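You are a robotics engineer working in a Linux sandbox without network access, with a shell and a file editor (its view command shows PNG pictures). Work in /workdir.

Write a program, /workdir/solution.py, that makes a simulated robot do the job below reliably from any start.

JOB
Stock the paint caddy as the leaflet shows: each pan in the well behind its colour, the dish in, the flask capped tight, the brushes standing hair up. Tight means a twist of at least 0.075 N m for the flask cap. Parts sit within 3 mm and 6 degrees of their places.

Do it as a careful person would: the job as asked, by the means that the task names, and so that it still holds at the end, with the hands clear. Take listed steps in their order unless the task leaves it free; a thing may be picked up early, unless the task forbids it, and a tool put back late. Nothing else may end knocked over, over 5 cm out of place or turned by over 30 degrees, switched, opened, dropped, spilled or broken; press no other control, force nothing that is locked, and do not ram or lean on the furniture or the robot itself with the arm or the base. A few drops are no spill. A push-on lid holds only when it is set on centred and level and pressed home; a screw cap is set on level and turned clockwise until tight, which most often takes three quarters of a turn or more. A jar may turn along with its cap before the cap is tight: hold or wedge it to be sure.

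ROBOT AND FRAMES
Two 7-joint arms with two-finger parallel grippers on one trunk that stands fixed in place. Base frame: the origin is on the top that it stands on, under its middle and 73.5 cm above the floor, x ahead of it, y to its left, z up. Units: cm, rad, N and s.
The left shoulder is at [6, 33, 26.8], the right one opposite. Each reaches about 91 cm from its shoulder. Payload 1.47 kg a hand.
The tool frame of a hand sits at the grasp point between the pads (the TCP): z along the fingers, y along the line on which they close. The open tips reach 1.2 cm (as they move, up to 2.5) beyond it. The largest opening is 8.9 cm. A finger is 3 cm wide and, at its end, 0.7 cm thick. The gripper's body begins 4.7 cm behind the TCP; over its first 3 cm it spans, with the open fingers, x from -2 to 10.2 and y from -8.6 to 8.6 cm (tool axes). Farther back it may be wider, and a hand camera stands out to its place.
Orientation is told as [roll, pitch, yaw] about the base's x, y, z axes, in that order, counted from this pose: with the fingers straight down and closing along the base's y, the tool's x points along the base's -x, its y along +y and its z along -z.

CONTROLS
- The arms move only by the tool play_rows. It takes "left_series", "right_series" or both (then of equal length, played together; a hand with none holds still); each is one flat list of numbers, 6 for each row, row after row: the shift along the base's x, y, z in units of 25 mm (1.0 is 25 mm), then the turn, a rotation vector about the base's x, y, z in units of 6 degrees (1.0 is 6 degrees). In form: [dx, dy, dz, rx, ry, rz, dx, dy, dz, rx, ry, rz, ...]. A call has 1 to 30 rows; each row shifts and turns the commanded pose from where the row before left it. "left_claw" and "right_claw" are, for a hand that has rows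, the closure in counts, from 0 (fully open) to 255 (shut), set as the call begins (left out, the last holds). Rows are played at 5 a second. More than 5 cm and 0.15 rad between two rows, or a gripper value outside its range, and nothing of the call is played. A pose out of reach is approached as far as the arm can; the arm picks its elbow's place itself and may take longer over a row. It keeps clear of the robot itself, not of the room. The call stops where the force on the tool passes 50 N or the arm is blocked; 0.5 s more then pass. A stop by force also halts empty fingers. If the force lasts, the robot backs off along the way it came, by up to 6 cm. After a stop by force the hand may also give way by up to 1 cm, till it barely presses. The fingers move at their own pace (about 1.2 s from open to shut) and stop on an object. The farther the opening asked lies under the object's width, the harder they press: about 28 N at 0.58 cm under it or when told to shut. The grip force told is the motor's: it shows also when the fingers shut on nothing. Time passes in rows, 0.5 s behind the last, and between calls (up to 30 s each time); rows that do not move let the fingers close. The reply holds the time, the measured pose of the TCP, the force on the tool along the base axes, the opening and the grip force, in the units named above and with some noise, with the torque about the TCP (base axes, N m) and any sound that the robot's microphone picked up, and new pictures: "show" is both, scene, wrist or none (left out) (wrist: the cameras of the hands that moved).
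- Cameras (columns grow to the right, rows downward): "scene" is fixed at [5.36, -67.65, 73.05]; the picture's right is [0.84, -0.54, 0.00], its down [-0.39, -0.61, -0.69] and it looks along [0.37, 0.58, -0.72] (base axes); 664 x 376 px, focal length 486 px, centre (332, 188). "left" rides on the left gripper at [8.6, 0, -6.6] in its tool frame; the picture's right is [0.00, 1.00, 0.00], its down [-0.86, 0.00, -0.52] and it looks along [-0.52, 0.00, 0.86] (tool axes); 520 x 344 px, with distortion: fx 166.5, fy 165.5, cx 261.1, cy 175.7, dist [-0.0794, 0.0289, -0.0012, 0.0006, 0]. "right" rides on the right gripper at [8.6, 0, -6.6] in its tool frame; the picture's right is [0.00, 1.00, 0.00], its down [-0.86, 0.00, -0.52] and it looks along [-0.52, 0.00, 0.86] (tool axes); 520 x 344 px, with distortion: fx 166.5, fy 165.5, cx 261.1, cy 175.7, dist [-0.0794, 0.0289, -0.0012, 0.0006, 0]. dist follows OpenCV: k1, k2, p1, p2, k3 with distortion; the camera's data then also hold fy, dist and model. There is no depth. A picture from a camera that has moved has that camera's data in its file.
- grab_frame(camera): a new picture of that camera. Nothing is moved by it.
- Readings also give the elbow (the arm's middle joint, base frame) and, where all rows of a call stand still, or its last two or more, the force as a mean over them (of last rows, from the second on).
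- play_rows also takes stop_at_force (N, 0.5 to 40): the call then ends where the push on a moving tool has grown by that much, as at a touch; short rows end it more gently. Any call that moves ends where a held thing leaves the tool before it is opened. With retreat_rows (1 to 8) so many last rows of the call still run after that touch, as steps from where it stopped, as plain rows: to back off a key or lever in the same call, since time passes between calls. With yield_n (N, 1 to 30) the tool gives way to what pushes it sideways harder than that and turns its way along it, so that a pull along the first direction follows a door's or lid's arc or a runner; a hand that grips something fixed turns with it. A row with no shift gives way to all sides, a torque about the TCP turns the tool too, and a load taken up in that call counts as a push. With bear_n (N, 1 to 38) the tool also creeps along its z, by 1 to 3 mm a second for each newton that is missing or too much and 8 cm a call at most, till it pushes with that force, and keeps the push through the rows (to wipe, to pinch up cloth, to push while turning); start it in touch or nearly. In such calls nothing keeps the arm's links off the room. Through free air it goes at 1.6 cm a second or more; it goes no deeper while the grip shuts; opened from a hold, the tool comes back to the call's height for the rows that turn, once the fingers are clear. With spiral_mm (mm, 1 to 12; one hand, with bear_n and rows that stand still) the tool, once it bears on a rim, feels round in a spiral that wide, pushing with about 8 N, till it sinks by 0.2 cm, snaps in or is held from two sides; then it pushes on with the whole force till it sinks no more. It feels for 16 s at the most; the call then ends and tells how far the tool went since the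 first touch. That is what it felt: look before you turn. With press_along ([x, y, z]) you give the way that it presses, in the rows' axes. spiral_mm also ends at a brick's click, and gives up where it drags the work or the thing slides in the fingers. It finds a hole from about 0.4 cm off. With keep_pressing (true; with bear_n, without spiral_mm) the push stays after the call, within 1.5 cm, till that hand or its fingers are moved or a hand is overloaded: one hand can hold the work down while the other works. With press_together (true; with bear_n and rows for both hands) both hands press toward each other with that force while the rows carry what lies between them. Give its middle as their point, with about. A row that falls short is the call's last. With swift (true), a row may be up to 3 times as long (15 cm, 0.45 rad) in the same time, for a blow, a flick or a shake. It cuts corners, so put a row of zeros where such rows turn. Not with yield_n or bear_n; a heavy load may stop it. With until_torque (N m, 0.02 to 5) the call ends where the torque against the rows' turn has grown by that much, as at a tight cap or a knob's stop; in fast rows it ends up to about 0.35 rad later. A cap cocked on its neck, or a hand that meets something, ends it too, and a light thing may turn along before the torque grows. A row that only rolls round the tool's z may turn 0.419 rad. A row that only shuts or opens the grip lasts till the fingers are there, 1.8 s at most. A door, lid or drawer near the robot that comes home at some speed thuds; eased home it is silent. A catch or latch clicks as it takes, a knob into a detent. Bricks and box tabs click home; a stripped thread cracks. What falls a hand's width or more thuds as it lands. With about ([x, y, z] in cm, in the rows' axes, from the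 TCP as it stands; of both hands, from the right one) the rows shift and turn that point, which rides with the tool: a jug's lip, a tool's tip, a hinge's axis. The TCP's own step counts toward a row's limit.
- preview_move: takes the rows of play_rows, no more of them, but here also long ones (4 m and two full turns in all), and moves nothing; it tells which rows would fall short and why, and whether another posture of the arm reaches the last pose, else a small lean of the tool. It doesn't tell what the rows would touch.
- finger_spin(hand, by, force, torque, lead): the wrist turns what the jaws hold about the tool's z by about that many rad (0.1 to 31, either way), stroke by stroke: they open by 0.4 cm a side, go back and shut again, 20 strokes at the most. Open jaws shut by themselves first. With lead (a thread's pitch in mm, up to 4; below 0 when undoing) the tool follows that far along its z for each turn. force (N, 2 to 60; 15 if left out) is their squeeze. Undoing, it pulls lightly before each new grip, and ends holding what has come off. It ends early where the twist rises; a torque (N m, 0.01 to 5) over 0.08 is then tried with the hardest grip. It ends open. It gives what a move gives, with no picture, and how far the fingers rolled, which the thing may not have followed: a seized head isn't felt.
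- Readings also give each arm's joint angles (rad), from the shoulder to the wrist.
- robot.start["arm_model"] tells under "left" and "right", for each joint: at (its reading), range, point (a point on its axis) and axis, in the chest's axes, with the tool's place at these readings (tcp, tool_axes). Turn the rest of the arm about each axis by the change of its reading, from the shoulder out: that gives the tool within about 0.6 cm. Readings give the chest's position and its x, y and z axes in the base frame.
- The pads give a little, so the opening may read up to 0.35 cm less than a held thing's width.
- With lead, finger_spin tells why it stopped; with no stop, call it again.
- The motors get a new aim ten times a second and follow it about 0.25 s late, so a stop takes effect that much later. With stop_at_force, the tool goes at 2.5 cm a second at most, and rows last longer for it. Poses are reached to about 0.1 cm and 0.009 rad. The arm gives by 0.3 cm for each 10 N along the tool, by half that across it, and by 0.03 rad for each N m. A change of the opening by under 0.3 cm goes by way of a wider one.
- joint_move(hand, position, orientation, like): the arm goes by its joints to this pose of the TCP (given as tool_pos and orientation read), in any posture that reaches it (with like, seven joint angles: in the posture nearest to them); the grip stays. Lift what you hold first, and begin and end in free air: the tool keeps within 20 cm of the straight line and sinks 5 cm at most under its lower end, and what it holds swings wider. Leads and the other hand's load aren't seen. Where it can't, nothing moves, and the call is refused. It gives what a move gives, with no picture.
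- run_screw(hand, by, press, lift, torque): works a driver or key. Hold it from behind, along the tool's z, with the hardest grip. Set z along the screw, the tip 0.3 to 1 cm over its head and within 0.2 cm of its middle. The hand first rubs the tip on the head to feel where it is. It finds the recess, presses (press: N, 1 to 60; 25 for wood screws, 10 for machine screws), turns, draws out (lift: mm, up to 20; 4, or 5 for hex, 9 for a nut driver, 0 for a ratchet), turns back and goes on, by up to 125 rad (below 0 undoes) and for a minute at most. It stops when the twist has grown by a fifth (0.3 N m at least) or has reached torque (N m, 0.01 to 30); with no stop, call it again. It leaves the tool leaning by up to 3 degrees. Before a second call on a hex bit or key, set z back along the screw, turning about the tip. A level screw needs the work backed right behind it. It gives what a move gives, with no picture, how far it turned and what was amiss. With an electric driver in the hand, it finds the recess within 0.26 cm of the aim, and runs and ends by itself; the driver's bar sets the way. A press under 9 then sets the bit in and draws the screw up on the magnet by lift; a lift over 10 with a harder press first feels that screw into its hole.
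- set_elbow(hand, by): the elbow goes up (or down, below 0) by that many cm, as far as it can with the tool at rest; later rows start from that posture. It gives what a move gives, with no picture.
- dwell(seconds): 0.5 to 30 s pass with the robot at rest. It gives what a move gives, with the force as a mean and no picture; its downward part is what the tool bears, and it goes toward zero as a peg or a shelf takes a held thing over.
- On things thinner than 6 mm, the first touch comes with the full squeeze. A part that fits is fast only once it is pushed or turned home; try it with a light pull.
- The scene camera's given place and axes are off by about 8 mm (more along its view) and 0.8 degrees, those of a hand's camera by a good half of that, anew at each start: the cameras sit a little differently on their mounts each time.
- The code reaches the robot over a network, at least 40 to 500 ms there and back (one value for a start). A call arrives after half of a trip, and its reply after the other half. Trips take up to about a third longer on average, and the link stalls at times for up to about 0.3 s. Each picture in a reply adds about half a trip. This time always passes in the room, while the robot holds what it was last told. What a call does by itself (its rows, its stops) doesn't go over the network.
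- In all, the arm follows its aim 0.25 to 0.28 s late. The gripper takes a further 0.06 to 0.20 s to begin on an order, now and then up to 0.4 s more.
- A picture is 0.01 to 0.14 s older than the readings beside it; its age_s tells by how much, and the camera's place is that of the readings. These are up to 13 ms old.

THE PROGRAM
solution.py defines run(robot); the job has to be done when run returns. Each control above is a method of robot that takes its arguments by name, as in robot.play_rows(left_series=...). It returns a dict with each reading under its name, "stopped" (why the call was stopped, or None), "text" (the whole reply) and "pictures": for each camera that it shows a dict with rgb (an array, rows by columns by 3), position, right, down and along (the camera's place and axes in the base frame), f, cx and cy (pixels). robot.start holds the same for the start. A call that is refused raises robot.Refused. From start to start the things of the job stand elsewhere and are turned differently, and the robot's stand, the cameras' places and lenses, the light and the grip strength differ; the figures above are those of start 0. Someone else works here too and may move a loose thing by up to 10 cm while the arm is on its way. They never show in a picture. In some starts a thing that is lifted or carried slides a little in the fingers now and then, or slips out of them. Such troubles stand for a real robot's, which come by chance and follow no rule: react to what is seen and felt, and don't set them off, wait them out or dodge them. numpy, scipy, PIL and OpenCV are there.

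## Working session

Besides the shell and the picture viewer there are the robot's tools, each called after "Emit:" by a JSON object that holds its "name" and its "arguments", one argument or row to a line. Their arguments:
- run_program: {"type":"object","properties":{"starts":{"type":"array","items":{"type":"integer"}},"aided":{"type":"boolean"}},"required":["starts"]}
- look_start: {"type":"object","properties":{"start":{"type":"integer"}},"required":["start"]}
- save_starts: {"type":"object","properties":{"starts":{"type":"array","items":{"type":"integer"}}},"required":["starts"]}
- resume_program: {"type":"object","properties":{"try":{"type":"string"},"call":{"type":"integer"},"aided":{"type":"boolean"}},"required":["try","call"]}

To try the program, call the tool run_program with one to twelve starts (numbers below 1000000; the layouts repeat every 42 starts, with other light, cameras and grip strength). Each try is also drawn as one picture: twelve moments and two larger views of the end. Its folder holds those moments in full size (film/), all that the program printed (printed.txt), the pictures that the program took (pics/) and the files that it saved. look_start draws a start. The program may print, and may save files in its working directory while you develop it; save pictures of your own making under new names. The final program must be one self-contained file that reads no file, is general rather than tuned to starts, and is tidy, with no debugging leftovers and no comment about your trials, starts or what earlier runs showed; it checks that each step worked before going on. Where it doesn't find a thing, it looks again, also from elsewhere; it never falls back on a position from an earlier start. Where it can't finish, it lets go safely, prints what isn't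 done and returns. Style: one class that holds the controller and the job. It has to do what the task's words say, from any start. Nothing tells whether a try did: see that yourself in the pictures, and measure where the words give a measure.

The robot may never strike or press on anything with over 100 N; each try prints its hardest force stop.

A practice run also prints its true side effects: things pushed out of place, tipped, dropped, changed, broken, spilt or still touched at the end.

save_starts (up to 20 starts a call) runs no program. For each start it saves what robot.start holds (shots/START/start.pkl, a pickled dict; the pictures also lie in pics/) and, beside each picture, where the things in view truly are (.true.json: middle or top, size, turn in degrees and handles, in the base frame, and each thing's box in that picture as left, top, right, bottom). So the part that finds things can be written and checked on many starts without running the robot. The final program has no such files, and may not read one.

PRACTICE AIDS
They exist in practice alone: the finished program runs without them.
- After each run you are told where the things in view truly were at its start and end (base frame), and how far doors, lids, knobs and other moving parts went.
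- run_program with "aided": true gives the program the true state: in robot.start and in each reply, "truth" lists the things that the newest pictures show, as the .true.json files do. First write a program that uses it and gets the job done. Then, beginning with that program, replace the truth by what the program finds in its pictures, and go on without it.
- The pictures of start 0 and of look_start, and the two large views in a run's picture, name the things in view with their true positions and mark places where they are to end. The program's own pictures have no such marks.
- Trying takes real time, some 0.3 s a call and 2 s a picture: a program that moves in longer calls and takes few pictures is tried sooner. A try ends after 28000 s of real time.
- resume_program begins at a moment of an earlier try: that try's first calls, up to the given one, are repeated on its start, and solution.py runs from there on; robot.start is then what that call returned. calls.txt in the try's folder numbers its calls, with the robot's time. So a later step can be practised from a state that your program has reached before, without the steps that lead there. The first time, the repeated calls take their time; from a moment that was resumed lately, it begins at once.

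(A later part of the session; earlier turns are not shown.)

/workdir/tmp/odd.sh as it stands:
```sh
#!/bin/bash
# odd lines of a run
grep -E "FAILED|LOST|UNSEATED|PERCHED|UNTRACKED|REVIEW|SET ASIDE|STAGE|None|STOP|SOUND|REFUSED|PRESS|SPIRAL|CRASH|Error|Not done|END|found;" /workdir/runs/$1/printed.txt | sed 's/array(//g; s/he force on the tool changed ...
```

Emit:
{"name": "run_program", "arguments": {
  "starts": [87,88,93,101,104,112,118,120,122,124,84,107],
  "aided": true
}}

```text
start 87: the program ran to its end; ended at 1052 s after 447 calls; force stops 0; side effects: none; picture: runs/020_start87/film.png
truly, at the start (base frame, cm): paint caddy middle [27.6, -3.1, 1.4], turned -90.0 degrees; yellow paint pan middle [34.0, -27.9, 0.7], turned -79.0 degrees; orange paint pan middle [16.5, -32.5, 0.7], turned -89.0 degrees; red paint pan middle [45.2, -21.4, 0.7], turned 10.0 degrees; pink paint pan middle [28.0, -26.8, 0.7], turned 17.0 degrees; purple paint pan middle [44.8, -34.5, 0.7], turned -93.0 degrees; blue paint pan middle [16.6, -25.3, 0.7], turned -104.0 degrees; teal paint pan middle [21.7, -33.2, 0.7], turned -87.0 degrees; green paint pan middle [48.7, -27.4, 0.7], turned -68.0 degrees; beige paint pan middle [20.3, -20.7, 0.7], turned -115.0 degrees; brown paint pan middle [37.9, -33.0, 0.7], turned -111.0 degrees; grey paint pan middle [26.7, -31.4, 0.7], turned -88.0 degrees; black paint pan middle [40.1, -21.3, 0.7], turned -96.0 degrees; mixing dish middle [42.9, -10.4, 0.9], turned -36.0 degrees; square water flask middle [44.0, -2.8, 3.1], turned -90.0 degrees; thin red brush middle [24.1, 17.3, 1.7], turned -90.0 degrees
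truly, at the end (base frame, cm): paint caddy middle [27.7, -3.2, 1.4], turned -90.0 degrees; yellow paint pan middle [29.3, 7.9, 2.9], turned 90.0 degrees; orange paint pan middle [29.2, 5.1, 2.9], turned 90.0 degrees; red paint pan middle [29.3, 2.4, 2.9], turned 90.0 degrees; pink paint pan middle [29.2, -0.5, 2.9], turned 90.0 degrees; purple paint pan middle [29.3, -3.2, 2.9], turned 90.0 degrees; blue paint pan middle [29.3, -6.1, 2.9], turned -90.0 degrees; teal paint pan middle [23.6, 7.9, 2.9], turned 89.0 degrees; green paint pan middle [23.6, 5.1, 2.9], turned 90.0 degrees; beige paint pan middle [23.7, 2.4, 2.9], turned -90.0 degrees; brown paint pan middle [23.7, -0.5, 2.9], turned 90.0 degrees; grey paint pan middle [23.7, -3.3, 2.9], turned -90.0 degrees; black paint pan middle [23.8, -6.0, 2.9], turned 90.0 degrees; mixing dish middle [24.3, -12.4, 3.1], turned 81.0 degrees; square water flask middle [31.8, -12.3, 4.3], turned 91.0 degrees; thin red brush middle [33.4, 7.2, 8.6], turned -166.0 degrees
ue 1 sc 0.49 miss 0.34 seat [33.41  1.19  8.6 ] []
[404 939s] PLAN red brush ('left', array([23.04, -0.76,  3.75, -0.5 ,  3.9 ]), 0.7, 2.1, '') dt 0.4
[409 956s]   again red brush ok 1 [24.23 17.12  1.81] d [ 0.09 -0.16] sc 0.48 miss 0.24 [([24.1, 17.2, 1.8], -89.0, 90)]
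[412 962s]   hold A [0.   0.03] -0.3 deg sc 0.48 ('true-est', array([ 0.17, -0.01, -0.05]), 90)
[416 974s]   hold B [ 0.02 -0.14] -0.1 deg sc 0.37 ('true-est', array([-0.04,  0.06,  0.02]), 0)
[419 982s]   lower FAILED err [-0.02  0.    2.15] pitch 1.08 PRESS 
[422 985s]   hold B [0.05 0.07] -0.4 deg sc 0.44 ('true-est', array([-0.  ,  0.  , -0.07]), 0)
[425 994s]   lower True err [-0.01  0.11  0.02] pitch 1.09 PRESS 
[429 999s]   placed red brush True 1 sc 0.53 miss 0.28 seat [33.42  7.19  8.6 ] [([33.4, 7.2, 8.6], -166.0, 0)]
[444 1032s] REVIEW [27.71 -3.3   0.  ] changed [] missing [] dt 12.5
...................................................................................................
...................................................................................................
...................................................................................................
...................................................................................................
...................................................................................................
...................................................................................................
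...................................................................................................
...................................................................................................
...................................................................................................
...................................................................................................
...................................................................................................
...................................................................................................
...................................................................................................
...................................................................................................
...................................................................................................
...................................................................................................

[446 1052s] END done 18

start 88: the program ran to its end; ended at 1052 s after 504 calls; force stops 0; side effects: none; picture: runs/020_start88/film.png
truly, at the start (base frame, cm): paint caddy middle [25.9, -12.9, 1.4], turned -80.0 degrees; yellow paint pan middle [34.3, -37.4, 0.7], turned -92.0 degrees; orange paint pan middle [13.8, -44.4, 0.7], turned -17.0 degrees; red paint pan middle [45.9, -34.0, 0.7], turned -86.0 degrees; pink paint pan middle [27.0, -37.2, 0.7], turned -85.0 degrees; purple paint pan middle [39.8, -44.0, 0.7], turned -84.0 degrees; blue paint pan middle [17.3, -33.1, 0.7], turned 105.0 degrees; teal paint pan middle [21.2, -43.2, 0.7], turned -75.0 degrees; green paint pan middle [39.4, -33.6, 0.7], turned -92.0 degrees; beige paint pan middle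 [26.8, -31.9, 0.7], turned -113.0 degrees; brown paint pan middle [47.8, -40.4, 0.7], turned -119.0 degrees; grey paint pan middle [9.2, -23.8, 0.7], turned -96.0 degrees; black paint pan middle [32.9, -30.4, 0.7], turned -111.0 degrees; mixing dish middle [43.5, -23.7, 0.9], turned -26.0 degrees; square water flask middle [39.6, -11.8, 3.1], turned -109.0 degrees; thin red brush middle [32.4, 9.3, 1.7], turned -95.0 degrees
truly, at the end (base frame, cm): paint caddy middle [26.0, -12.9, 1.4], turned -81.0 degrees; yellow paint pan middle [25.8, -1.6, 2.9], turned 99.0 degrees; orange paint pan middle [26.2, -4.4, 2.9], turned 98.0 degrees; red paint pan middle [26.7, -7.2, 2.9], turned 99.0 degrees; pink paint pan middle [27.2, -9.9, 2.9], turned 99.0 degrees; purple paint pan middle [27.6, -12.6, 2.9], turned 99.0 degrees; blue paint pan middle [28.1, -15.4, 2.9], turned -81.0 degrees; teal paint pan middle [20.3, -2.5, 2.9], turned 99.0 degrees; green paint pan middle [20.7, -5.3, 2.9], turned 99.0 degrees; beige paint pan middle [21.1, -8.1, 2.9], turned -81.0 degrees; brown paint pan middle [21.6, -10.8, 2.9], turned 99.0 degrees; grey paint pan middle [22.1, -13.6, 2.9], turned -81.0 degrees; black paint pan middle [22.5, -16.3, 2.9], turned -81.0 degrees; mixing dish middle [23.9, -22.5, 3.1], turned -13.0 degrees; square water flask middle [31.5, -21.2, 4.3], turned 100.0 degrees; thin red brush middle [29.8, -1.8, 8.6], turned -155.0 degrees
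62s]   lower True err [-0.   -0.03 -0.04] pitch 1.07  he force on the tool changed by as muc
[469 966s]   placed blue brush True 1 sc 0.63 miss 0.37 seat [30.9  -7.57  8.6 ] []
[469 966s] PLAN red brush ('left', array([34.5 , -0.75,  3.6 , -0.5 ,  3.81]), 0.7, 2.1, '') dt 0.5
[474 982s]   again red brush ok 1 [32.47  9.31  1.66] d [-0.1  -0.02] sc 0.57 miss 0.24 [([32.4, 9.2, 1.7], -95.0, 90)]
[477 986s]   hold A [ 0.12 -0.02] 0.2 deg sc 0.52 ('true-est', array([-0.04,  0.08,  0.11]), 90)
[481 998s]   hold B [0.04 0.05] -0.3 deg sc 0.53 ('true-est', array([ 0.04, -0.03, -0.02]), 0)
[483 1003s]   lower True err [ 0.01 -0.03 -0.04] pitch 1.07  he force on the tool changed by as muc
[487 1007s]   placed red brush True 1 sc 0.26 miss 0.76 seat [29.95 -1.65  8.6 ] [([29.8, -1.8, 8.6], -155.0, 2)]
[502 1036s] REVIEW [ 25.98 -12.92   0.  ] changed [] missing [] dt 11.8
...................................................................................................
...................................................................................................
...................................................................................................
...................................................................................................
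...................................................................................................
...................................................................................................
...................................................................................................
...................................................................................................
...................................................................................................
...................................................................................................
...................................................................................................
...................................................................................................
...................................................................................................
...................................................................................................
...................................................................................................
...................................................................................................

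[504 1052s] END done 18

start 93: the program ran to its end; ended at 1200 s after 518 calls; force stops 0; side effects: none; picture: runs/020_start93/film.png
truly, at the start (base frame, cm): paint caddy middle [26.3, -3.8, 1.4], turned -103.0 degrees; yellow paint pan middle [36.0, -28.7, 0.7], turned -158.0 degrees; orange paint pan middle [14.7, -28.5, 0.7], turned -106.0 degrees; red paint pan middle [46.1, -20.6, 0.7], turned -105.0 degrees; pink paint pan middle [15.3, -24.4, 0.7], turned -89.0 degrees; purple paint pan middle [42.0, -33.9, 0.7], turned 75.0 degrees; blue paint pan middle [12.0, -14.4, 0.7], turned -62.0 degrees; teal paint pan middle [20.9, -34.2, 0.7], turned -97.0 degrees; green paint pan middle [42.6, -29.0, 0.7], turned 120.0 degrees; beige paint pan middle [26.3, -21.4, 0.7], turned -98.0 degrees; brown paint pan middle [26.4, -32.5, 0.7], turned -9.0 degrees; grey paint pan middle [21.4, -28.5, 0.7], turned -126.0 degrees; black paint pan middle [39.4, -23.9, 0.7], turned -102.0 degrees; mixing dish middle [41.8, -12.3, 0.9], turned -67.0 degrees; square water flask middle [44.8, -3.5, 3.1], turned -80.0 degrees; thin red brush middle [36.8, 19.1, 1.7], turned -79.0 degrees
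truly, at the end (base frame, cm): paint caddy middle [26.3, -3.9, 1.4], turned -103.0 degrees; yellow paint pan middle [30.4, 6.7, 2.9], turned 77.0 degrees; orange paint pan middle [29.8, 3.9, 2.9], turned 78.0 degrees; red paint pan middle [29.2, 1.2, 2.9], turned 77.0 degrees; pink paint pan middle [28.5, -1.5, 2.9], turned -103.0 degrees; purple paint pan middle [27.9, -4.3, 2.9], turned -103.0 degrees; blue paint pan middle [27.2, -7.0, 2.9], turned -103.0 degrees; teal paint pan middle [24.9, 7.9, 2.9], turned 77.0 degrees; green paint pan middle [24.3, 5.2, 2.9], turned -103.0 degrees; beige paint pan middle [23.6, 2.5, 2.9], turned -103.0 degrees; brown paint pan middle [23.1, -0.3, 2.9], turned 77.0 degrees; grey paint pan middle [22.5, -3.0, 2.9], turned -103.0 degrees; black paint pan middle [21.8, -5.7, 2.9], turned 77.0 degrees; mixing dish middle [20.9, -12.0, 3.1], turned 99.0 degrees; square water flask middle [28.3, -13.7, 4.3], turned 168.0 degrees; thin red brush middle [34.2, 5.1, 8.6], turned -149.0 degrees
0.41 
[475 1089s]   hold B [-0.04  0.01] 0.4 deg sc 0.40 
[478 1097s]   lower True err [ 0.04 -0.02  0.29] pitch 1.06 PRESS 
[482 1102s]   placed blue brush True 1 sc 0.47 miss 0.35 seat [32.93 -0.87  8.6 ] []
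[482 1102s] PLAN red brush ('left', array([32.8 , -0.45,  3.76, -0.5 ,  3.78]), 0.7, 2.1, '') dt 0.5
[487 1118s]   again red brush ok 1 [36.89 18.92  1.82] d [0.09 0.11] sc 0.53 miss 0.18 [([36.8, 19.0, 1.8], -79.0, 90)]
[490 1124s]   hold A [-0.15 -0.01] 0.1 deg sc 0.51 ('true-est', array([ 0.28, -0.03, -0.06]), 90)
[494 1136s]   hold B [-0.02 -0.05] 0.1 deg sc 0.43 ('true-est', array([-0.02, -0.05, -0.21]), 0)
[497 1144s]   lower True err [ 0.04 -0.03  0.21] pitch 1.07 PRESS 
[501 1149s]   placed red brush True 1 sc 0.48 miss 0.28 seat [34.25  5.04  8.6 ] [([34.2, 5.1, 8.6], -149.0, 0)]
[516 1181s] REVIEW [26.35 -3.93  0.  ] changed [] missing [] dt 13.0
...................................................................................................
...................................................................................................
...................................................................................................
...................................................................................................
...................................................................................................
...................................................................................................
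...................................................................................................
...................................................................................................
...................................................................................................
...................................................................................................
...................................................................................................
...................................................................................................
...................................................................................................
...................................................................................................
...................................................................................................
...................................................................................................

[518 1200s] END done 18

start 101: the program did not end by itself; ended at 120 s after 68 calls; force stops 0; side effects: none; picture: runs/020_start101/film.png
truly, at the start (base frame, cm): paint caddy middle [27.0, -3.0, 1.4], turned -83.0 degrees; yellow paint pan middle [34.5, -27.4, 0.7], turned -88.0 degrees; orange paint pan middle [12.6, -25.5, 0.7], turned -65.0 degrees; red paint pan middle [46.5, -22.3, 0.7], turned -104.0 degrees; pink paint pan middle [29.6, -28.3, 0.7], turned -93.0 degrees; purple paint pan middle [43.4, -32.9, 0.7], turned -71.0 degrees; blue paint pan middle [14.7, -18.9, 0.7], turned -83.0 degrees; teal paint pan middle [21.4, -22.1, 0.7], turned -105.0 degrees; green paint pan middle [40.8, -23.8, 0.7], turned -100.0 degrees; beige paint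 pan middle [26.2, -22.4, 0.7], turned -7.0 degrees; brown paint pan middle [30.5, -33.4, 0.7], turned -86.0 degrees; black paint pan middle [20.7, -27.4, 0.7], turned -88.0 degrees; mixing dish middle [41.0, -14.8, 0.9], turned -107.0 degrees; square water flask middle [40.4, -2.5, 3.1], turned -96.0 degrees; thin red brush middle [28.9, 19.6, 1.7], turned -81.0 degrees; medium blue brush middle [29.4, 16.1, 1.8], turned -81.0 degrees
truly, at the end (base frame, cm): paint caddy middle [27.0, -3.0, 1.4], turned -83.0 degrees; yellow paint pan middle [34.5, -27.4, 0.7], turned -88.0 degrees; orange paint pan middle [12.6, -25.5, 0.7], turned -65.0 degrees; red paint pan middle [46.5, -22.3, 0.7], turned -104.0 degrees; pink paint pan middle [29.6, -28.3, 0.7], turned -93.0 degrees; purple paint pan middle [43.4, -32.9, 0.7], turned -71.0 degrees; blue paint pan middle [14.7, -18.9, 0.7], turned -83.0 degrees; teal paint pan middle [21.4, -22.1, 0.7], turned -105.0 degrees; green paint pan middle [40.8, -23.8, 0.7], turned -100.0 degrees; beige paint pan middle [26.2, -22.4, 0.7], turned -7.0 degrees; brown paint pan middle [30.5, -33.4, 0.7], turned -86.0 degrees; black paint pan middle [20.7, -27.4, 0.7], turned -88.0 degrees; mixing dish middle [41.0, -14.8, 0.9], turned -107.0 degrees; square water flask middle [40.4, -2.5, 3.1], turned -96.0 degrees; thin red brush middle [28.9, 19.6, 1.7], turned -81.0 degrees; medium blue brush middle [29.4, 16.1, 1.8], turned -81.0 degrees
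[38 61s] CADDY right {'calibrate': True} 4 (array([26.98, -3.  ,  0.  ]), -83.4, 'tilt', 0.0) [0.119, 0.616, 0.284, -0.003, -0.002, -0.007]
[56 102s] CADDY left {'calibrate': True} 4 (array([26.93, -3.  ,  0.  ]), -83.2, 'tilt', 0.0) [-0.443, -0.237, 0.069, 0.004, -0.001, -0.007]

start 104: the program ran to its end; ended at 893 s after 432 calls; force stops 0; side effects: none; picture: runs/020_start104/film.png
truly, at the start (base frame, cm): paint caddy middle [27.1, -14.8, 1.4], turned -91.0 degrees; yellow paint pan middle [33.6, -38.0, 0.7], turned -108.0 degrees; orange paint pan middle [11.5, -41.1, 0.7], turned -65.0 degrees; red paint pan middle [41.2, -29.4, 0.7], turned -86.0 degrees; pink paint pan middle [28.3, -37.7, 0.7], turned -96.0 degrees; purple paint pan middle [46.8, -44.1, 0.7], turned -74.0 degrees; blue paint pan middle [11.0, -19.7, 0.7], turned -86.0 degrees; teal paint pan middle [28.5, -44.3, 0.7], turned -82.0 degrees; green paint pan middle [40.2, -33.8, 0.7], turned -74.0 degrees; beige paint pan middle [28.7, -32.9, 0.7], turned -114.0 degrees; brown paint pan middle [33.4, -43.2, 0.7], turned 163.0 degrees; grey paint pan middle [20.8, -39.6, 0.7], turned -88.0 degrees; black paint pan middle [33.7, -32.9, 0.7], turned -89.0 degrees; mixing dish middle [43.0, -21.6, 0.9], turned -91.0 degrees; square water flask middle [41.6, -14.3, 3.1], turned -59.0 degrees; thin red brush middle [21.2, 7.2, 1.7], turned -107.0 degrees
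truly, at the end (base frame, cm): paint caddy middle [27.0, -14.9, 1.4], turned -92.0 degrees; yellow paint pan middle [28.9, -3.8, 2.9], turned 88.0 degrees; orange paint pan middle [28.8, -6.5, 2.9], turned 87.0 degrees; red paint pan middle [28.7, -9.3, 2.9], turned 88.0 degrees; pink paint pan middle [28.7, -12.1, 2.9], turned 88.0 degrees; purple paint pan middle [28.6, -14.9, 2.9], turned 88.0 degrees; blue paint pan middle [28.5, -17.7, 2.9], turned -92.0 degrees; teal paint pan middle [23.3, -3.6, 2.9], turned 88.0 degrees; green paint pan middle [23.2, -6.3, 2.9], turned 88.0 degrees; beige paint pan middle [23.1, -9.2, 2.9], turned -92.0 degrees; brown paint pan middle [23.1, -11.9, 2.9], turned -92.0 degrees; grey paint pan middle [22.9, -14.8, 2.9], turned 88.0 degrees; black paint pan middle [23.0, -17.5, 2.9], turned 89.0 degrees; mixing dish middle [23.2, -23.9, 3.1], turned -122.0 degrees; square water flask middle [30.8, -24.1, 4.3], turned 179.0 degrees; thin red brush middle [33.0, -4.5, 8.6], turned -167.0 degrees
s]   lower True err [-0.    0.02 -0.14] pitch 1.07  he force on the tool changed by as muc
[397 805s]   placed blue brush True 1 sc 0.60 miss 0.38 seat [ 32.77 -10.56   8.6 ] []
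[397 805s] PLAN red brush ('left', array([29.01, -1.06,  3.65, -0.5 ,  3.9 ]), 0.7, 2.1, '') dt 0.4
[402 820s]   again red brush ok 1 [21.29  7.19  1.71] d [-0.05 -0.06] sc 0.46 miss 0.25 [([21.2, 7.2, 1.8], -107.0, 90)]
[405 825s]   hold A [ 0.09 -0.06] 0.6 deg sc 0.51 ('true-est', array([ 0.06, -0.02, -0.07]), 90)
[409 837s]   hold B [ 0.04 -0.02] -0.3 deg sc 0.48 ('true-est', array([ 0.05, -0.01, -0.05]), 1)
[411 843s]   lower True err [ 0.07 -0.05 -0.03] pitch 1.07  he force on the tool changed by as muc
[415 848s]   placed red brush True 1 sc 0.62 miss 0.29 seat [32.95 -4.56  8.6 ] [([33.0, -4.5, 8.6], -167.0, 0)]
[430 876s] REVIEW [ 26.94 -14.89   0.  ] changed [] missing [] dt 11.7
...................................................................................................
...................................................................................................
...................................................................................................
...................................................................................................
...................................................................................................
...................................................................................................
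...................................................................................................
...................................................................................................
...................................................................................................
...................................................................................................
...................................................................................................
...................................................................................................
...................................................................................................
...................................................................................................
...................................................................................................
...................................................................................................

[432 893s] END done 18

start 112: the program ran to its end; ended at 1030 s after 470 calls; force stops 0; side effects: none; picture: runs/020_start112/film.png
truly, at the start (base frame, cm): paint caddy middle [29.2, -3.7, 1.4], turned -87.0 degrees; yellow paint pan middle [35.7, -26.3, 0.7], turned -78.0 degrees; orange paint pan middle [15.2, -31.9, 0.7], turned -75.0 degrees; red paint pan middle [41.7, -19.1, 0.7], turned -8.0 degrees; pink paint pan middle [14.1, -15.7, 0.7], turned -127.0 degrees; purple paint pan middle [39.8, -34.7, 0.7], turned -85.0 degrees; blue paint pan middle [29.8, -27.9, 0.7], turned -113.0 degrees; teal paint pan middle [22.7, -34.3, 0.7], turned -60.0 degrees; green paint pan middle [48.1, -25.0, 0.7], turned -85.0 degrees; beige paint pan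 middle [16.6, -9.8, 0.7], turned -96.0 degrees; brown paint pan middle [41.3, -30.1, 0.7], turned -116.0 degrees; grey paint pan middle [20.0, -25.0, 0.7], turned -82.0 degrees; black paint pan middle [27.3, -23.3, 0.7], turned -112.0 degrees; mixing dish middle [42.7, -12.5, 0.9], turned -102.0 degrees; square water flask middle [42.5, -4.4, 3.1], turned -100.0 degrees; thin red brush middle [33.8, 18.1, 1.7], turned -107.0 degrees
truly, at the end (base frame, cm): paint caddy middle [28.8, -3.7, 1.4], turned -86.0 degrees; yellow paint pan middle [29.7, 7.6, 2.9], turned 94.0 degrees; orange paint pan middle [29.9, 4.8, 2.9], turned 94.0 degrees; red paint pan middle [30.1, 2.0, 2.9], turned 94.0 degrees; pink paint pan middle [30.2, -0.8, 2.9], turned -86.0 degrees; purple paint pan middle [30.4, -3.5, 2.9], turned 94.0 degrees; blue paint pan middle [30.6, -6.3, 2.9], turned 94.0 degrees; teal paint pan middle [24.0, 7.2, 2.9], turned 92.0 degrees; green paint pan middle [24.3, 4.4, 2.9], turned -86.0 degrees; beige paint pan middle [24.5, 1.6, 3.4], turned 96.0 degrees; brown paint pan middle [24.7, -1.1, 2.9], turned 94.0 degrees; grey paint pan middle [24.9, -3.9, 2.9], turned -86.0 degrees; black paint pan middle [25.1, -6.7, 2.9], turned -86.0 degrees; mixing dish middle [25.9, -13.0, 3.1], turned -43.0 degrees; square water flask middle [33.5, -12.5, 4.3], turned 94.0 degrees; thin red brush middle [33.7, 7.2, 8.6], turned -160.0 degrees

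[429 937s]   lower True err [0.03 0.02 0.23] pitch 1.07  he force on the tool changed by as muc
[433 941s]   placed blue brush True 1 sc 0.53 miss 0.39 seat [34.16  1.19  8.6 ] []
[433 941s] PLAN red brush ('left', array([30.28, -0.5 ,  3.6 , -0.5 ,  3.35]), 0.7, 2.1, '') dt 0.6
[438 957s]   again red brush ok 1 [33.73 18.02  1.67] d [-0.1   0.06] sc 0.56 miss 0.18 [([33.8, 18.1, 1.8], -107.0, 90)]
[441 962s]   hold A [0.08 0.02] -0.2 deg sc 0.49 ('true-est', array([-0.02, -0.02,  0.1 ]), 90)
[445 974s]   hold B [ 0.   -0.05] 0.0 deg sc 0.46 ('true-est', array([ 0.11, -0.03,  0.13]), 0)
[447 980s]   lower True err [ 0.02 -0.02 -0.14] pitch 1.07  he force on the tool changed by as muc
[451 985s]   placed red brush True 1 sc 0.65 miss 0.30 seat [33.73  7.17  8.6 ] [([33.7, 7.2, 8.6], -160.0, 0)]
[466 1012s] REVIEW [28.8  -3.71  0.  ] changed [] missing [] dt 11.5
...................................................................................................
...................................................................................................
...................................................................................................
...................................................................................................
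...................................................................................................
...................................................................................................
...................................................................................................
...................................................................................................
...................................................................................................
...................................................................................................
...................................................................................................
...................................................................................................
...................................................................................................
...................................................................................................
...................................................................................................
...................................................................................................

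[468 1030s] END done 18

start 118: the program ran to its end; ended at 1139 s after 470 calls; force stops 0; side effects: none; picture: runs/020_start118/film.png
truly, at the start (base frame, cm): paint caddy middle [27.0, -4.2, 1.4], turned -86.0 degrees; yellow paint pan middle [35.6, -27.5, 0.7], turned -93.0 degrees; orange paint pan middle [8.8, -19.5, 0.7], turned -94.0 degrees; red paint pan middle [41.2, -22.3, 0.7], turned -99.0 degrees; pink paint pan middle [28.4, -28.1, 0.7], turned -85.0 degrees; purple paint pan middle [44.5, -33.3, 0.7], turned 8.0 degrees; blue paint pan middle [15.1, -11.8, 0.7], turned -63.0 degrees; teal paint pan middle [24.4, -33.1, 0.7], turned -50.0 degrees; green paint pan middle [39.5, -31.8, 0.7], turned -107.0 degrees; beige paint pan middle [21.0, -21.9, 0.7], turned -85.0 degrees; brown paint pan middle [34.2, -32.4, 0.7], turned -84.0 degrees; grey paint pan middle [16.5, -30.0, 0.7], turned -73.0 degrees; black paint pan middle [34.2, -21.7, 0.7], turned -126.0 degrees; mixing dish middle [41.2, -14.5, 0.9], turned -166.0 degrees; square water flask middle [41.7, -3.9, 3.1], turned -78.0 degrees; thin red brush middle [32.0, 17.3, 1.7], turned -90.0 degrees
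truly, at the end (base frame, cm): paint caddy middle [27.0, -4.2, 1.4], turned -86.0 degrees; yellow paint pan middle [27.9, 7.0, 2.9], turned 94.0 degrees; orange paint pan middle [28.1, 4.3, 2.9], turned 94.0 degrees; red paint pan middle [28.2, 1.5, 2.9], turned 94.0 degrees; pink paint pan middle [28.5, -1.3, 2.9], turned -86.0 degrees; purple paint pan middle [28.7, -4.1, 2.9], turned 94.0 degrees; blue paint pan middle [28.9, -6.9, 2.9], turned 94.0 degrees; teal paint pan middle [22.3, 6.7, 2.9], turned 94.0 degrees; green paint pan middle [22.5, 3.9, 2.9], turned 94.0 degrees; beige paint pan middle [22.7, 1.0, 2.9], turned -86.0 degrees; brown paint pan middle [22.9, -1.7, 2.9], turned 94.0 degrees; grey paint pan middle [23.1, -4.5, 2.9], turned 94.0 degrees; black paint pan middle [23.3, -7.3, 2.9], turned 94.0 degrees; mixing dish middle [24.2, -13.5, 3.1], turned -107.0 degrees; square water flask middle [31.8, -13.0, 4.3], turned 94.0 degrees; thin red brush middle [32.0, 6.6, 8.6], turned -101.0 degrees
-0.01  0.07] pitch 1.08  he force on the tool changed by as muc
[433 1037s]   placed blue brush True 1 sc 0.63 miss 0.36 seat [32.38  0.67  8.6 ] []
[433 1037s] PLAN red brush ('left', array([29.17, -0.57,  3.75, -0.5 ,  3.71]), 0.7, 2.1, '') dt 0.5
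[438 1053s]   again red brush ok 1 [32.07 17.32  1.81] d [0.13 0.03] sc 0.52 miss 0.17 [([32.0, 17.3, 1.8], -90.0, 90)]
[441 1059s]   hold A [-0.03 -0.  ] 0.0 deg sc 0.53 ('true-est', array([ 0.13,  0.06, -0.13]), 90)
[446 1072s]   hold B [ 0.08 -0.14] -0.7 deg sc 0.47 ('true-est', array([-0.02,  0.02, -0.04]), 0)
[446 1072s]   caddy True (array([27.1, -4.3,  0. ]), -85.9)
[449 1080s]   lower True err [ 0.01 -0.02 -0.06] pitch 1.08 PRESS 
[453 1085s]   placed red brush True 1 sc 0.54 miss 0.23 seat [32.01  6.62  8.6 ] [([32.0, 6.6, 8.6], -101.0, 0)]
[468 1119s] REVIEW [27.08 -4.26  0.  ] changed [] missing [] dt 13.3
...................................................................................................
...................................................................................................
...................................................................................................
...................................................................................................
...................................................................................................
...................................................................................................
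...................................................................................................
...................................................................................................
...................................................................................................
...................................................................................................
...................................................................................................
...................................................................................................
...................................................................................................
...................................................................................................
...................................................................................................
...................................................................................................

[470 1138s] END done 18

start 120: the program did not end by itself; ended at 115 s after 68 calls; force stops 0; side effects: none; picture: runs/020_start120/film.png
truly, at the start (base frame, cm): paint caddy middle [25.2, -2.5, 1.4], turned -94.0 degrees; yellow paint pan middle [33.0, -28.4, 0.7], turned -97.0 degrees; orange paint pan middle [14.5, -27.5, 0.7], turned -47.0 degrees; red paint pan middle [41.3, -23.3, 0.7], turned -107.0 degrees; pink paint pan middle [27.4, -27.1, 0.7], turned -93.0 degrees; purple paint pan middle [47.5, -26.8, 0.7], turned -134.0 degrees; blue paint pan middle [21.6, -20.2, 0.7], turned -119.0 degrees; teal paint pan middle [23.5, -34.6, 0.7], turned -88.0 degrees; green paint pan middle [39.9, -31.0, 0.7], turned -60.0 degrees; beige paint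 pan middle [28.4, -20.9, 0.7], turned 6.0 degrees; brown paint pan middle [30.8, -33.9, 0.7], turned -82.0 degrees; black paint pan middle [32.9, -21.6, 0.7], turned -98.0 degrees; mixing dish middle [40.6, -12.8, 0.9], turned -96.0 degrees; square water flask middle [40.4, -5.3, 3.1], turned -77.0 degrees; thin red brush middle [34.3, 19.4, 1.7], turned -90.0 degrees; medium blue brush middle [34.4, 15.8, 1.8], turned -90.0 degrees
truly, at the end (base frame, cm): paint caddy middle [25.2, -2.5, 1.4], turned -94.0 degrees; yellow paint pan middle [33.0, -28.4, 0.7], turned -97.0 degrees; orange paint pan middle [14.5, -27.5, 0.7], turned -47.0 degrees; red paint pan middle [41.3, -23.3, 0.7], turned -107.0 degrees; pink paint pan middle [27.4, -27.1, 0.7], turned -93.0 degrees; purple paint pan middle [47.5, -26.8, 0.7], turned -134.0 degrees; blue paint pan middle [21.6, -20.2, 0.7], turned -119.0 degrees; teal paint pan middle [23.5, -34.6, 0.7], turned -88.0 degrees; green paint pan middle [39.9, -31.0, 0.7], turned -60.0 degrees; beige paint pan middle [28.4, -20.9, 0.7], turned 6.0 degrees; brown paint pan middle [30.8, -33.9, 0.7], turned -82.0 degrees; grey paint pan middle [13.5, -17.5, 0.7], turned -81.0 degrees; black paint pan middle [32.9, -21.6, 0.7], turned -98.0 degrees; mixing dish middle [40.6, -12.8, 0.9], turned -96.0 degrees; square water flask middle [40.4, -5.3, 3.1], turned -77.0 degrees; thin red brush middle [34.3, 19.4, 1.7], turned -90.0 degrees
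[38 60s] CADDY right {'calibrate': True} 4 (array([25.26, -2.45,  0.  ]), -94.0, 'tilt', 0.0) [-0.112, 0.002, -0.231, -0.002, -0.002, 0.004]
[56 100s] CADDY left {'calibrate': True} 4 (array([25.26, -2.43,  0.  ]), -93.8, 'tilt', 0.0) [-0.178, 0.212, -0.348, -0.006, 0.003, 0.004]

start 122: the program ran to its end; ended at 1186 s after 498 calls; force stops 0; side effects: none; picture: runs/020_start122/film.png
truly, at the start (base frame, cm): paint caddy middle [27.5, -4.5, 1.4], turned -83.0 degrees; yellow paint pan middle [33.4, -26.7, 0.7], turned -74.0 degrees; orange paint pan middle [15.5, -33.9, 0.7], turned -48.0 degrees; red paint pan middle [41.9, -22.3, 0.7], turned -153.0 degrees; pink paint pan middle [27.8, -27.3, 0.7], turned -86.0 degrees; purple paint pan middle [46.3, -34.1, 0.7], turned -86.0 degrees; blue paint pan middle [18.2, -21.6, 0.7], turned -88.0 degrees; teal paint pan middle [21.3, -32.1, 0.7], turned -92.0 degrees; green paint pan middle [44.2, -28.1, 0.7], turned -67.0 degrees; beige paint pan middle [27.3, -22.8, 0.7], turned -83.0 degrees; brown paint pan middle [38.7, -27.2, 0.7], turned -98.0 degrees; grey paint pan middle [32.4, -31.3, 0.7], turned -96.0 degrees; black paint pan middle [37.0, -22.6, 0.7], turned -98.0 degrees; mixing dish middle [42.1, -13.4, 0.9], turned 111.0 degrees; square water flask middle [44.0, -1.3, 3.1], turned -7.0 degrees; thin red brush middle [24.7, 18.6, 1.7], turned -99.0 degrees
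truly, at the end (base frame, cm): paint caddy middle [27.4, -4.6, 1.4], turned -83.0 degrees; yellow paint pan middle [27.7, 6.7, 2.9], turned -83.0 degrees; orange paint pan middle [28.0, 3.9, 2.9], turned 97.0 degrees; red paint pan middle [28.4, 1.1, 2.9], turned -83.0 degrees; pink paint pan middle [28.7, -1.6, 2.9], turned -83.0 degrees; purple paint pan middle [29.0, -4.4, 2.9], turned 96.0 degrees; blue paint pan middle [29.4, -7.1, 2.9], turned -83.0 degrees; teal paint pan middle [22.1, 6.0, 2.9], turned 96.0 degrees; green paint pan middle [22.5, 3.3, 2.9], turned 97.0 degrees; beige paint pan middle [22.8, 0.5, 2.9], turned -83.0 degrees; brown paint pan middle [23.2, -2.2, 2.9], turned -83.0 degrees; grey paint pan middle [23.5, -5.0, 2.9], turned 97.0 degrees; black paint pan middle [23.9, -7.8, 2.9], turned 97.0 degrees; mixing dish middle [25.0, -14.1, 3.1], turned 119.0 degrees; square water flask middle [32.6, -13.2, 4.3], turned 96.0 degrees; thin red brush middle [32.0, 6.8, 8.6], turned -97.0 degrees
 1077s]   lower True err [ 0.04 -0.03  0.1 ] pitch 1.06 PRESS 
[460 1083s]   placed blue brush True 1 sc 0.64 miss 0.35 seat [32.53  0.49  8.6 ] []
[460 1083s] PLAN red brush ('left', array([22.54, -0.69,  3.72, -0.5 ,  3.67]), 0.7, 2.1, '') dt 0.5
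[465 1099s]   again red brush ok 1 [24.79 18.49  1.78] d [0.04 0.05] sc 0.59 miss 0.23 [([24.7, 18.6, 1.8], -99.0, 90)]
[468 1105s]   hold A [ 0.   -0.01] 0.1 deg sc 0.46 ('true-est', array([ 0.13, -0.07,  0.  ]), 90)
[473 1118s]   hold B [-0.04  0.03] 0.4 deg sc 0.44 ('true-est', array([-0.02, -0.06, -0.18]), 0)
[476 1126s]   lower True err [ 0.1  -0.    0.09] pitch 1.06 PRESS 
[480 1132s]   placed red brush True 1 sc 0.57 miss 0.22 seat [31.82  6.4   8.6 ] [([31.8, 6.5, 8.6], -97.0, 0)]
[495 1168s]   caddy True (array([27.41, -4.61,  0.  ]), -83.3)
[495 1168s] REVIEW [27.43 -4.71  0.  ] changed [] missing [] dt 12.5
...................................................................................................
...................................................................................................
...................................................................................................
...................................................................................................
...................................................................................................
...................................................................................................
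...................................................................................................
...................................................................................................
...................................................................................................
...................................................................................................
...................................................................................................
...................................................................................................
...................................................................................................
...................................................................................................
...................................................................................................
...................................................................................................

[497 1186s] END done 18

start 124: the simulator could not run this start; take another

start 84: the simulator could not run this start; take another

start 107: the simulator could not run this start; take another
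```

```bash
cd /workdir && sed 's/array(//g; s/he force on the tool changed by as muc.*//' runs/020_start112/printed.txt | awk '/PLAN beige/{f=1} /PLAN dish/{f=0} f' | cut -c1-200; for s in 87 88 93 104 112 118 122; do echo "=== $s"; tmp/odd.sh 020_start$s 200 | grep -v "lower True"; done
```

```text
[249 473s] PLAN beige pan ('left', [44.13, -1.33,  3.5 , -0.3 ,  2.81]), 3.2, 4.6, '') dt 7.6
   REFUSED joint_move it found no way there; nothing moved
   REFUSED joint_move it found no way there; nothing moved
[256 496s]   travel FAILED left [ 16.5  -10.89   6.85  -0.3    1.48] [34.25 10.68 26.01 -0.    1.54] None it found no way there; nothing moved
[256 496s]   pick FAILED w 4.56 [34.23 10.66 26.03] None
[271 522s] REVIEW [16.59 -9.8   0.71] changed [] missing [] dt 1.2
[271 522s] PLAN beige pan ('right', [24.3 ,  1.13,  3.47,  0.  ,  0.33]), 3.2, 4.6, '') dt 4.4
[277 539s]   again beige pan ok 1 [16.56 -9.83  0.71] d [-0.02 -0.05] sc 0.43 miss 0.26 [([16.6, -9.8, 0.7], -96.0, 0)]
[280 544s]   hold A [ 0.04 -0.  ] 0.0 deg sc 0.45 ('true-est', [ 0.06, -0.02, -0.05]), 0)
[285 556s]   hold B [0.   0.02] -0.0 deg sc 0.32 ('true-est', [0.06, 0.03, 0.05]), 0)
[287 560s]   lower True err [ 0.02  0.01 -0.  ] pitch 0.00  
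[290 562s]   placed beige pan True 1 sc 0.49 miss 0.23 seat [24.91  1.61  2.92] [([24.9, 1.6, 2.9], 93.0, 0)]
[290 562s] PLAN green pan ('right', [42.8 ,  0.18,  3.17,  0.  ,  4.62]), 3.2, 4.6, '') dt 0.7
[295 572s]   again green pan ok 1 [ 47.99 -24.94   0.71] d [-0.1   0.08] sc 0.44 miss 0.06 [([48.1, -25.0, 0.7], -85.0, 0)]
[298 577s]   hold A [-0.07 -0.  ] -0.1 deg sc 0.41 ('true-est', [ 0.1 , -0.03, -0.01]), 0)
[302 584s]   hold B [0.  0.1] 0.1 deg sc 0.43 ('true-est', [ 0.06,  0.01, -0.13]), 0)
[305 589s]   lower FAILED err [0.05 0.14 0.71] pitch -0.00 PRESS 
[308 592s]   hold B [ 0. -0.] 0.1 deg sc 0.46 ('true-est', [ 0.09,  0.03, -0.14]), 0)
[312 614s]   lower FAILED err [-0.41 -0.27  0.63] pitch -0.00 SPIRAL 
[315 617s]   hold B [0.   0.04] 0.0 deg sc 0.46 ('true-est', [ 0.12,  0.  , -0.14]), 1)
[315 617s]   caddy True ([28.86, -4.14,  0.  ]), -86.4)
[319 639s]   lower True err [-0.05  0.8   0.1 ] pitch -0.00 SPIRAL 
[322 642s]   caddy True ([28.76, -3.69,  0.  ]), -86.2)
[322 642s]   placed green pan True 1 sc 0.51 miss 0.28 seat [24.21  4.43  2.92] [([24.3, 4.4, 2.9], -86.0, 0)]
[322 642s] PLAN teal pan ('right', [16.86, -0.08,  3.59, -0.5 ,  2.17]), 3.2, 4.6, '') dt 1.5
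[328 656s]   again teal pan ok 1 [ 22.79 -34.47   0.71] d [ 0.06 -0.14] sc 0.50 miss 0.09 [([22.7, -34.3, 0.7], -60.0, 0)]
[331 661s]   hold A [ 0.07 -0.  ] -0.1 deg sc 0.46 ('true-est', [ 0.15, -0.01,  0.  ]), 0)
[335 669s]   hold B [0. 0.] 0.1 deg sc 0.40 ('true-est', [ 0.08, -0.05,  0.05]), 0)
[338 674s]   lower True err [-0.01  0.08 -0.02] pitch -0.50 PRESS 
[341 677s]   placed teal pan True 1 sc 0.57 miss 0.16 seat [24.01  7.23  2.92] [([24.0, 7.2, 2.9], 92.0, 0)]
=== 87
[68 122s] found; missing [] leaflets [([50.25,  0.75,  0.  ]), 3.0)]
[137 262s]   lower FAILED err [0.08 0.01 0.46] pitch -0.00 PRESS 
[146 275s] PLAN orange pan ('right', [10.65,  0.05,  3.38, -0.5 ,  3.11]), 2.0, 3.4, ('STAGE', [ 44.5, -35.5]))) dt 9.6
[163 327s]   SET ASIDE
   REFUSED joint_move it found no way there; nothing moved
[419 982s]   lower FAILED err [-0.02  0.    2.15] pitch 1.08 PRESS 
[444 1032s] REVIEW [27.71 -3.3   0.  ] changed [] missing [] dt 12.5
[446 1052s] END done 18
=== 88
[67 104s] found; missing [] leaflets [([ 52.25, -11.  ,   0.  ]), 6.0)]
[75 151s]   again blue pan LOST 1 [ 17.27 -33.1    0.71] d [0. 0.] sc -0.03 miss 0.78 [([21.7, -37.9, 0.7], 89.0, 0)]
[75 151s]   pick FAILED w 4.23 [ 17.87 -33.15   6.97] None
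[88 172s] REVIEW [ 17.27 -33.1    0.71] changed [('blue pan', ([ 21.75, -37.88,   0.71]), (89.3, 'tilt', 0.0)), F, [([21.7, -37.9, 0.7], 89.0, 0)])] missing [] dt 11.1
[104 222s]   lower FAILED err [0.06 0.04 0.21] pitch -0.50 PRESS 
[157 312s]   put FAILED w 3.22 None
[165 327s]   SET ASIDE
[178 348s] REVIEW [26.63 -7.12  2.2 ] changed [] missing [] dt 1.6
[248 474s]   lower FAILED err [0.12 0.05 0.5 ] pitch -0.00 PRESS 
[296 567s]   lower FAILED err [0.06 0.09 0.49] pitch -0.00 PRESS 
[372 697s]   caddy UNTRACKED ([ 25.93, -12.91,   0.  ]), -80.9)
[502 1036s] REVIEW [ 25.98 -12.92   0.  ] changed [] missing [] dt 11.8
[504 1052s] END done 18
=== 93
[68 125s] found; missing [] leaflets [([ 53. , -11.5,   0. ]), -6.0)]
[144 281s] PLAN orange pan ('right', [ 9.85,  0.46,  3.01, -0.5 ,  3.02]), 2.0, 5.0, ('STAGE', [ 34. , -35.5]))) dt 8.0
[153 311s]   pick FAILED w 5.01 [ 17.27 -27.7    7.79] None
[166 334s] REVIEW [ 14.73 -28.62   0.71] changed [] missing [] dt 1.8
[166 334s] PLAN orange pan ('right', [10.79,  0.42,  3.01, -0.5 ,  2.77]), 2.0, 4.2, ('STAGE', [ 34. , -35.5]))) dt 7.7
[183 386s]   SET ASIDE
[319 671s]   travel FAILED right [24.63  7.02  7.82  0.9  -1.79] [ 30.   -33.54  11.     0.9    1.43] None None
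[319 671s]   put FAILED w 3.19 None
[327 686s]   SET ASIDE
[346 731s] REVIEW [24.83  7.9   2.2 ] changed [] missing [] dt 1.9
   STOP 374 play_rows stopped in row 4 (right hand): the held thing left the tool; the commanded pose is now the measured one
[374 789s]   travel FAILED right [ 20.9  -12.07   7.17   0.    -2.31] [ 41.7  -12.2   11.03   0.    -2.69] stopped in row 4 (right hand): the held thing left the tool; the commanded pose is now the me
[374 789s]   put FAILED w 0.02 stopped in row 4 (right hand): the held thing left the tool; the commanded pose is now the measured one
[387 811s] REVIEW [ 41.76 -12.28   5.96] changed [('dish', ([ 41.85, -12.68,   0.89]), (0.5, 'tilt', 0.0)), F, [([41.8, -12.6, 0.9], -68.0, 0)])] missing [] dt 4.0
[516 1181s] REVIEW [26.35 -3.93  0.  ] changed [] missing [] dt 13.0
[518 1200s] END done 18
=== 104
[67 99s] found; missing [] leaflets [([ 52. , -17.5,   0. ]), -10.5), ([55.5 , 39.25,  0.  ]), -1.5)]
[69 102s]   travel FAILED right [ 10.83 -17.98   6.66   0.5   -4.64] [ 24.6  -59.03  28.02  -0.     1.05] None None
[69 102s]   pick FAILED w 8.87 [ 24.6  -59.02  27.99] None
[81 121s] REVIEW [ 10.96 -19.78   0.71] changed [] missing [] dt 1.0
[97 160s]   lower FAILED err [0.11 0.02 0.35] pitch -0.50 PRESS 
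[430 876s] REVIEW [ 26.94 -14.89   0.  ] changed [] missing [] dt 11.7
[432 893s] END done 18
=== 112
[68 108s] found; missing [] leaflets [([49.75, -1.25,  0.  ]), -1.5)]
[139 263s] PLAN orange pan ('right', [ 9.96,  0.13,  3.01, -0.5 ,  3.28]), 2.0, 3.4, ('STAGE', [ 34. , -35.5]))) dt 6.6
[161 319s]   SET ASIDE
   REFUSED joint_move it found no way there; nothing moved
   REFUSED joint_move it found no way there; nothing moved
[256 496s]   travel FAILED left [ 16.5  -10.89   6.85  -0.3    1.48] [34.25 10.68 26.01 -0.    1.54] None it found no way there; nothing moved
[256 496s]   pick FAILED w 4.56 [34.23 10.66 26.03] None
[271 522s] REVIEW [16.59 -9.8   0.71] changed [] missing [] dt 1.2
[305 589s]   lower FAILED err [0.05 0.14 0.71] pitch -0.00 PRESS 
[312 614s]   lower FAILED err [-0.41 -0.27  0.63] pitch -0.00 SPIRAL 
[466 1012s] REVIEW [28.8  -3.71  0.  ] changed [] missing [] dt 11.5
[468 1030s] END done 18
=== 118
[68 132s] found; missing [] leaflets [([49.75, -2.25,  0.  ]), 1.5)]
[140 308s]   lower FAILED err [0.03 0.02 0.41] pitch -0.00 PRESS 
[148 319s] PLAN orange pan ('right', [14.01,  1.34,  3.37,  0.62,  5.19]), 2.0, 4.2, ('STAGE', [ 43. , -23.5]))) dt 20.5
[168 398s]   SET ASIDE
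[201 466s]   lower FAILED err [ 0.01 -0.04  0.2 ] pitch -0.00 PRESS 
[227 514s] PLAN grey pan ('right', [11.11,  0.28,  3.38, -0.5 ,  3.14]), 2.0, 3.4, ('STAGE', [ 38.5, -23.5]))) dt 12.1
[244 567s]   SET ASIDE
[366 811s]   lower FAILED err [-0.09 -0.    1.3 ] pitch 0.01 PRESS 
[468 1119s] REVIEW [27.08 -4.26  0.  ] changed [] missing [] dt 13.3
[470 1138s] END done 18
=== 122
[68 123s] found; missing [] leaflets [([49.75,  0.5 ,  0.  ]), -3.0)]
[141 270s] PLAN orange pan ('right', [10.15, -0.09,  3.01, -0.5 ,  3.36]), 2.0, 5.0, ('STAGE', [ 40. , -35.5]))) dt 7.3
[150 300s]   pick FAILED w 4.98 [ 18.72 -33.57   7.84] None
[163 325s] REVIEW [ 15.49 -33.99   0.71] changed [] missing [] dt 1.0
[163 325s] PLAN orange pan ('right', [ 9.66, -0.11,  3.01, -0.5 ,  3.08]), 2.0, 5.6, ('STAGE', [ 40. , -35.5]))) dt 7.0
[186 393s]   SET ASIDE
[206 433s]   again yellow pan LOST 1 [ 33.4  -26.75   0.71] d [0. 0.] sc 0.03 miss 1.22 [([25.0, -27.6, 0.7], -74.0, 0)]
[206 433s]   pick FAILED w 3.99 [ 33.39 -26.85   6.74] None
[219 460s] REVIEW [ 33.4  -26.75   0.71] changed [('yellow pan', ([ 24.96, -27.58,   0.71]), (105.5, 'tilt', 0.0)), F, [([25.0, -27.6, 0.7], -74.0, 0)])] missing [] dt 11.5
[235 514s]   lower FAILED err [0.02 0.05 0.51] pitch -0.50 PRESS 
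[275 598s]   lower FAILED err [-0.02  0.07  0.45] pitch -0.00 PRESS 
   REFUSED joint_move it found no way there; nothing moved
[391 839s]   lower FAILED err [-0.04  0.06  1.35] pitch 0.01 PRESS 
[495 1168s] REVIEW [27.43 -4.71  0.  ] changed [] missing [] dt 12.5
[497 1186s] END done 18
```

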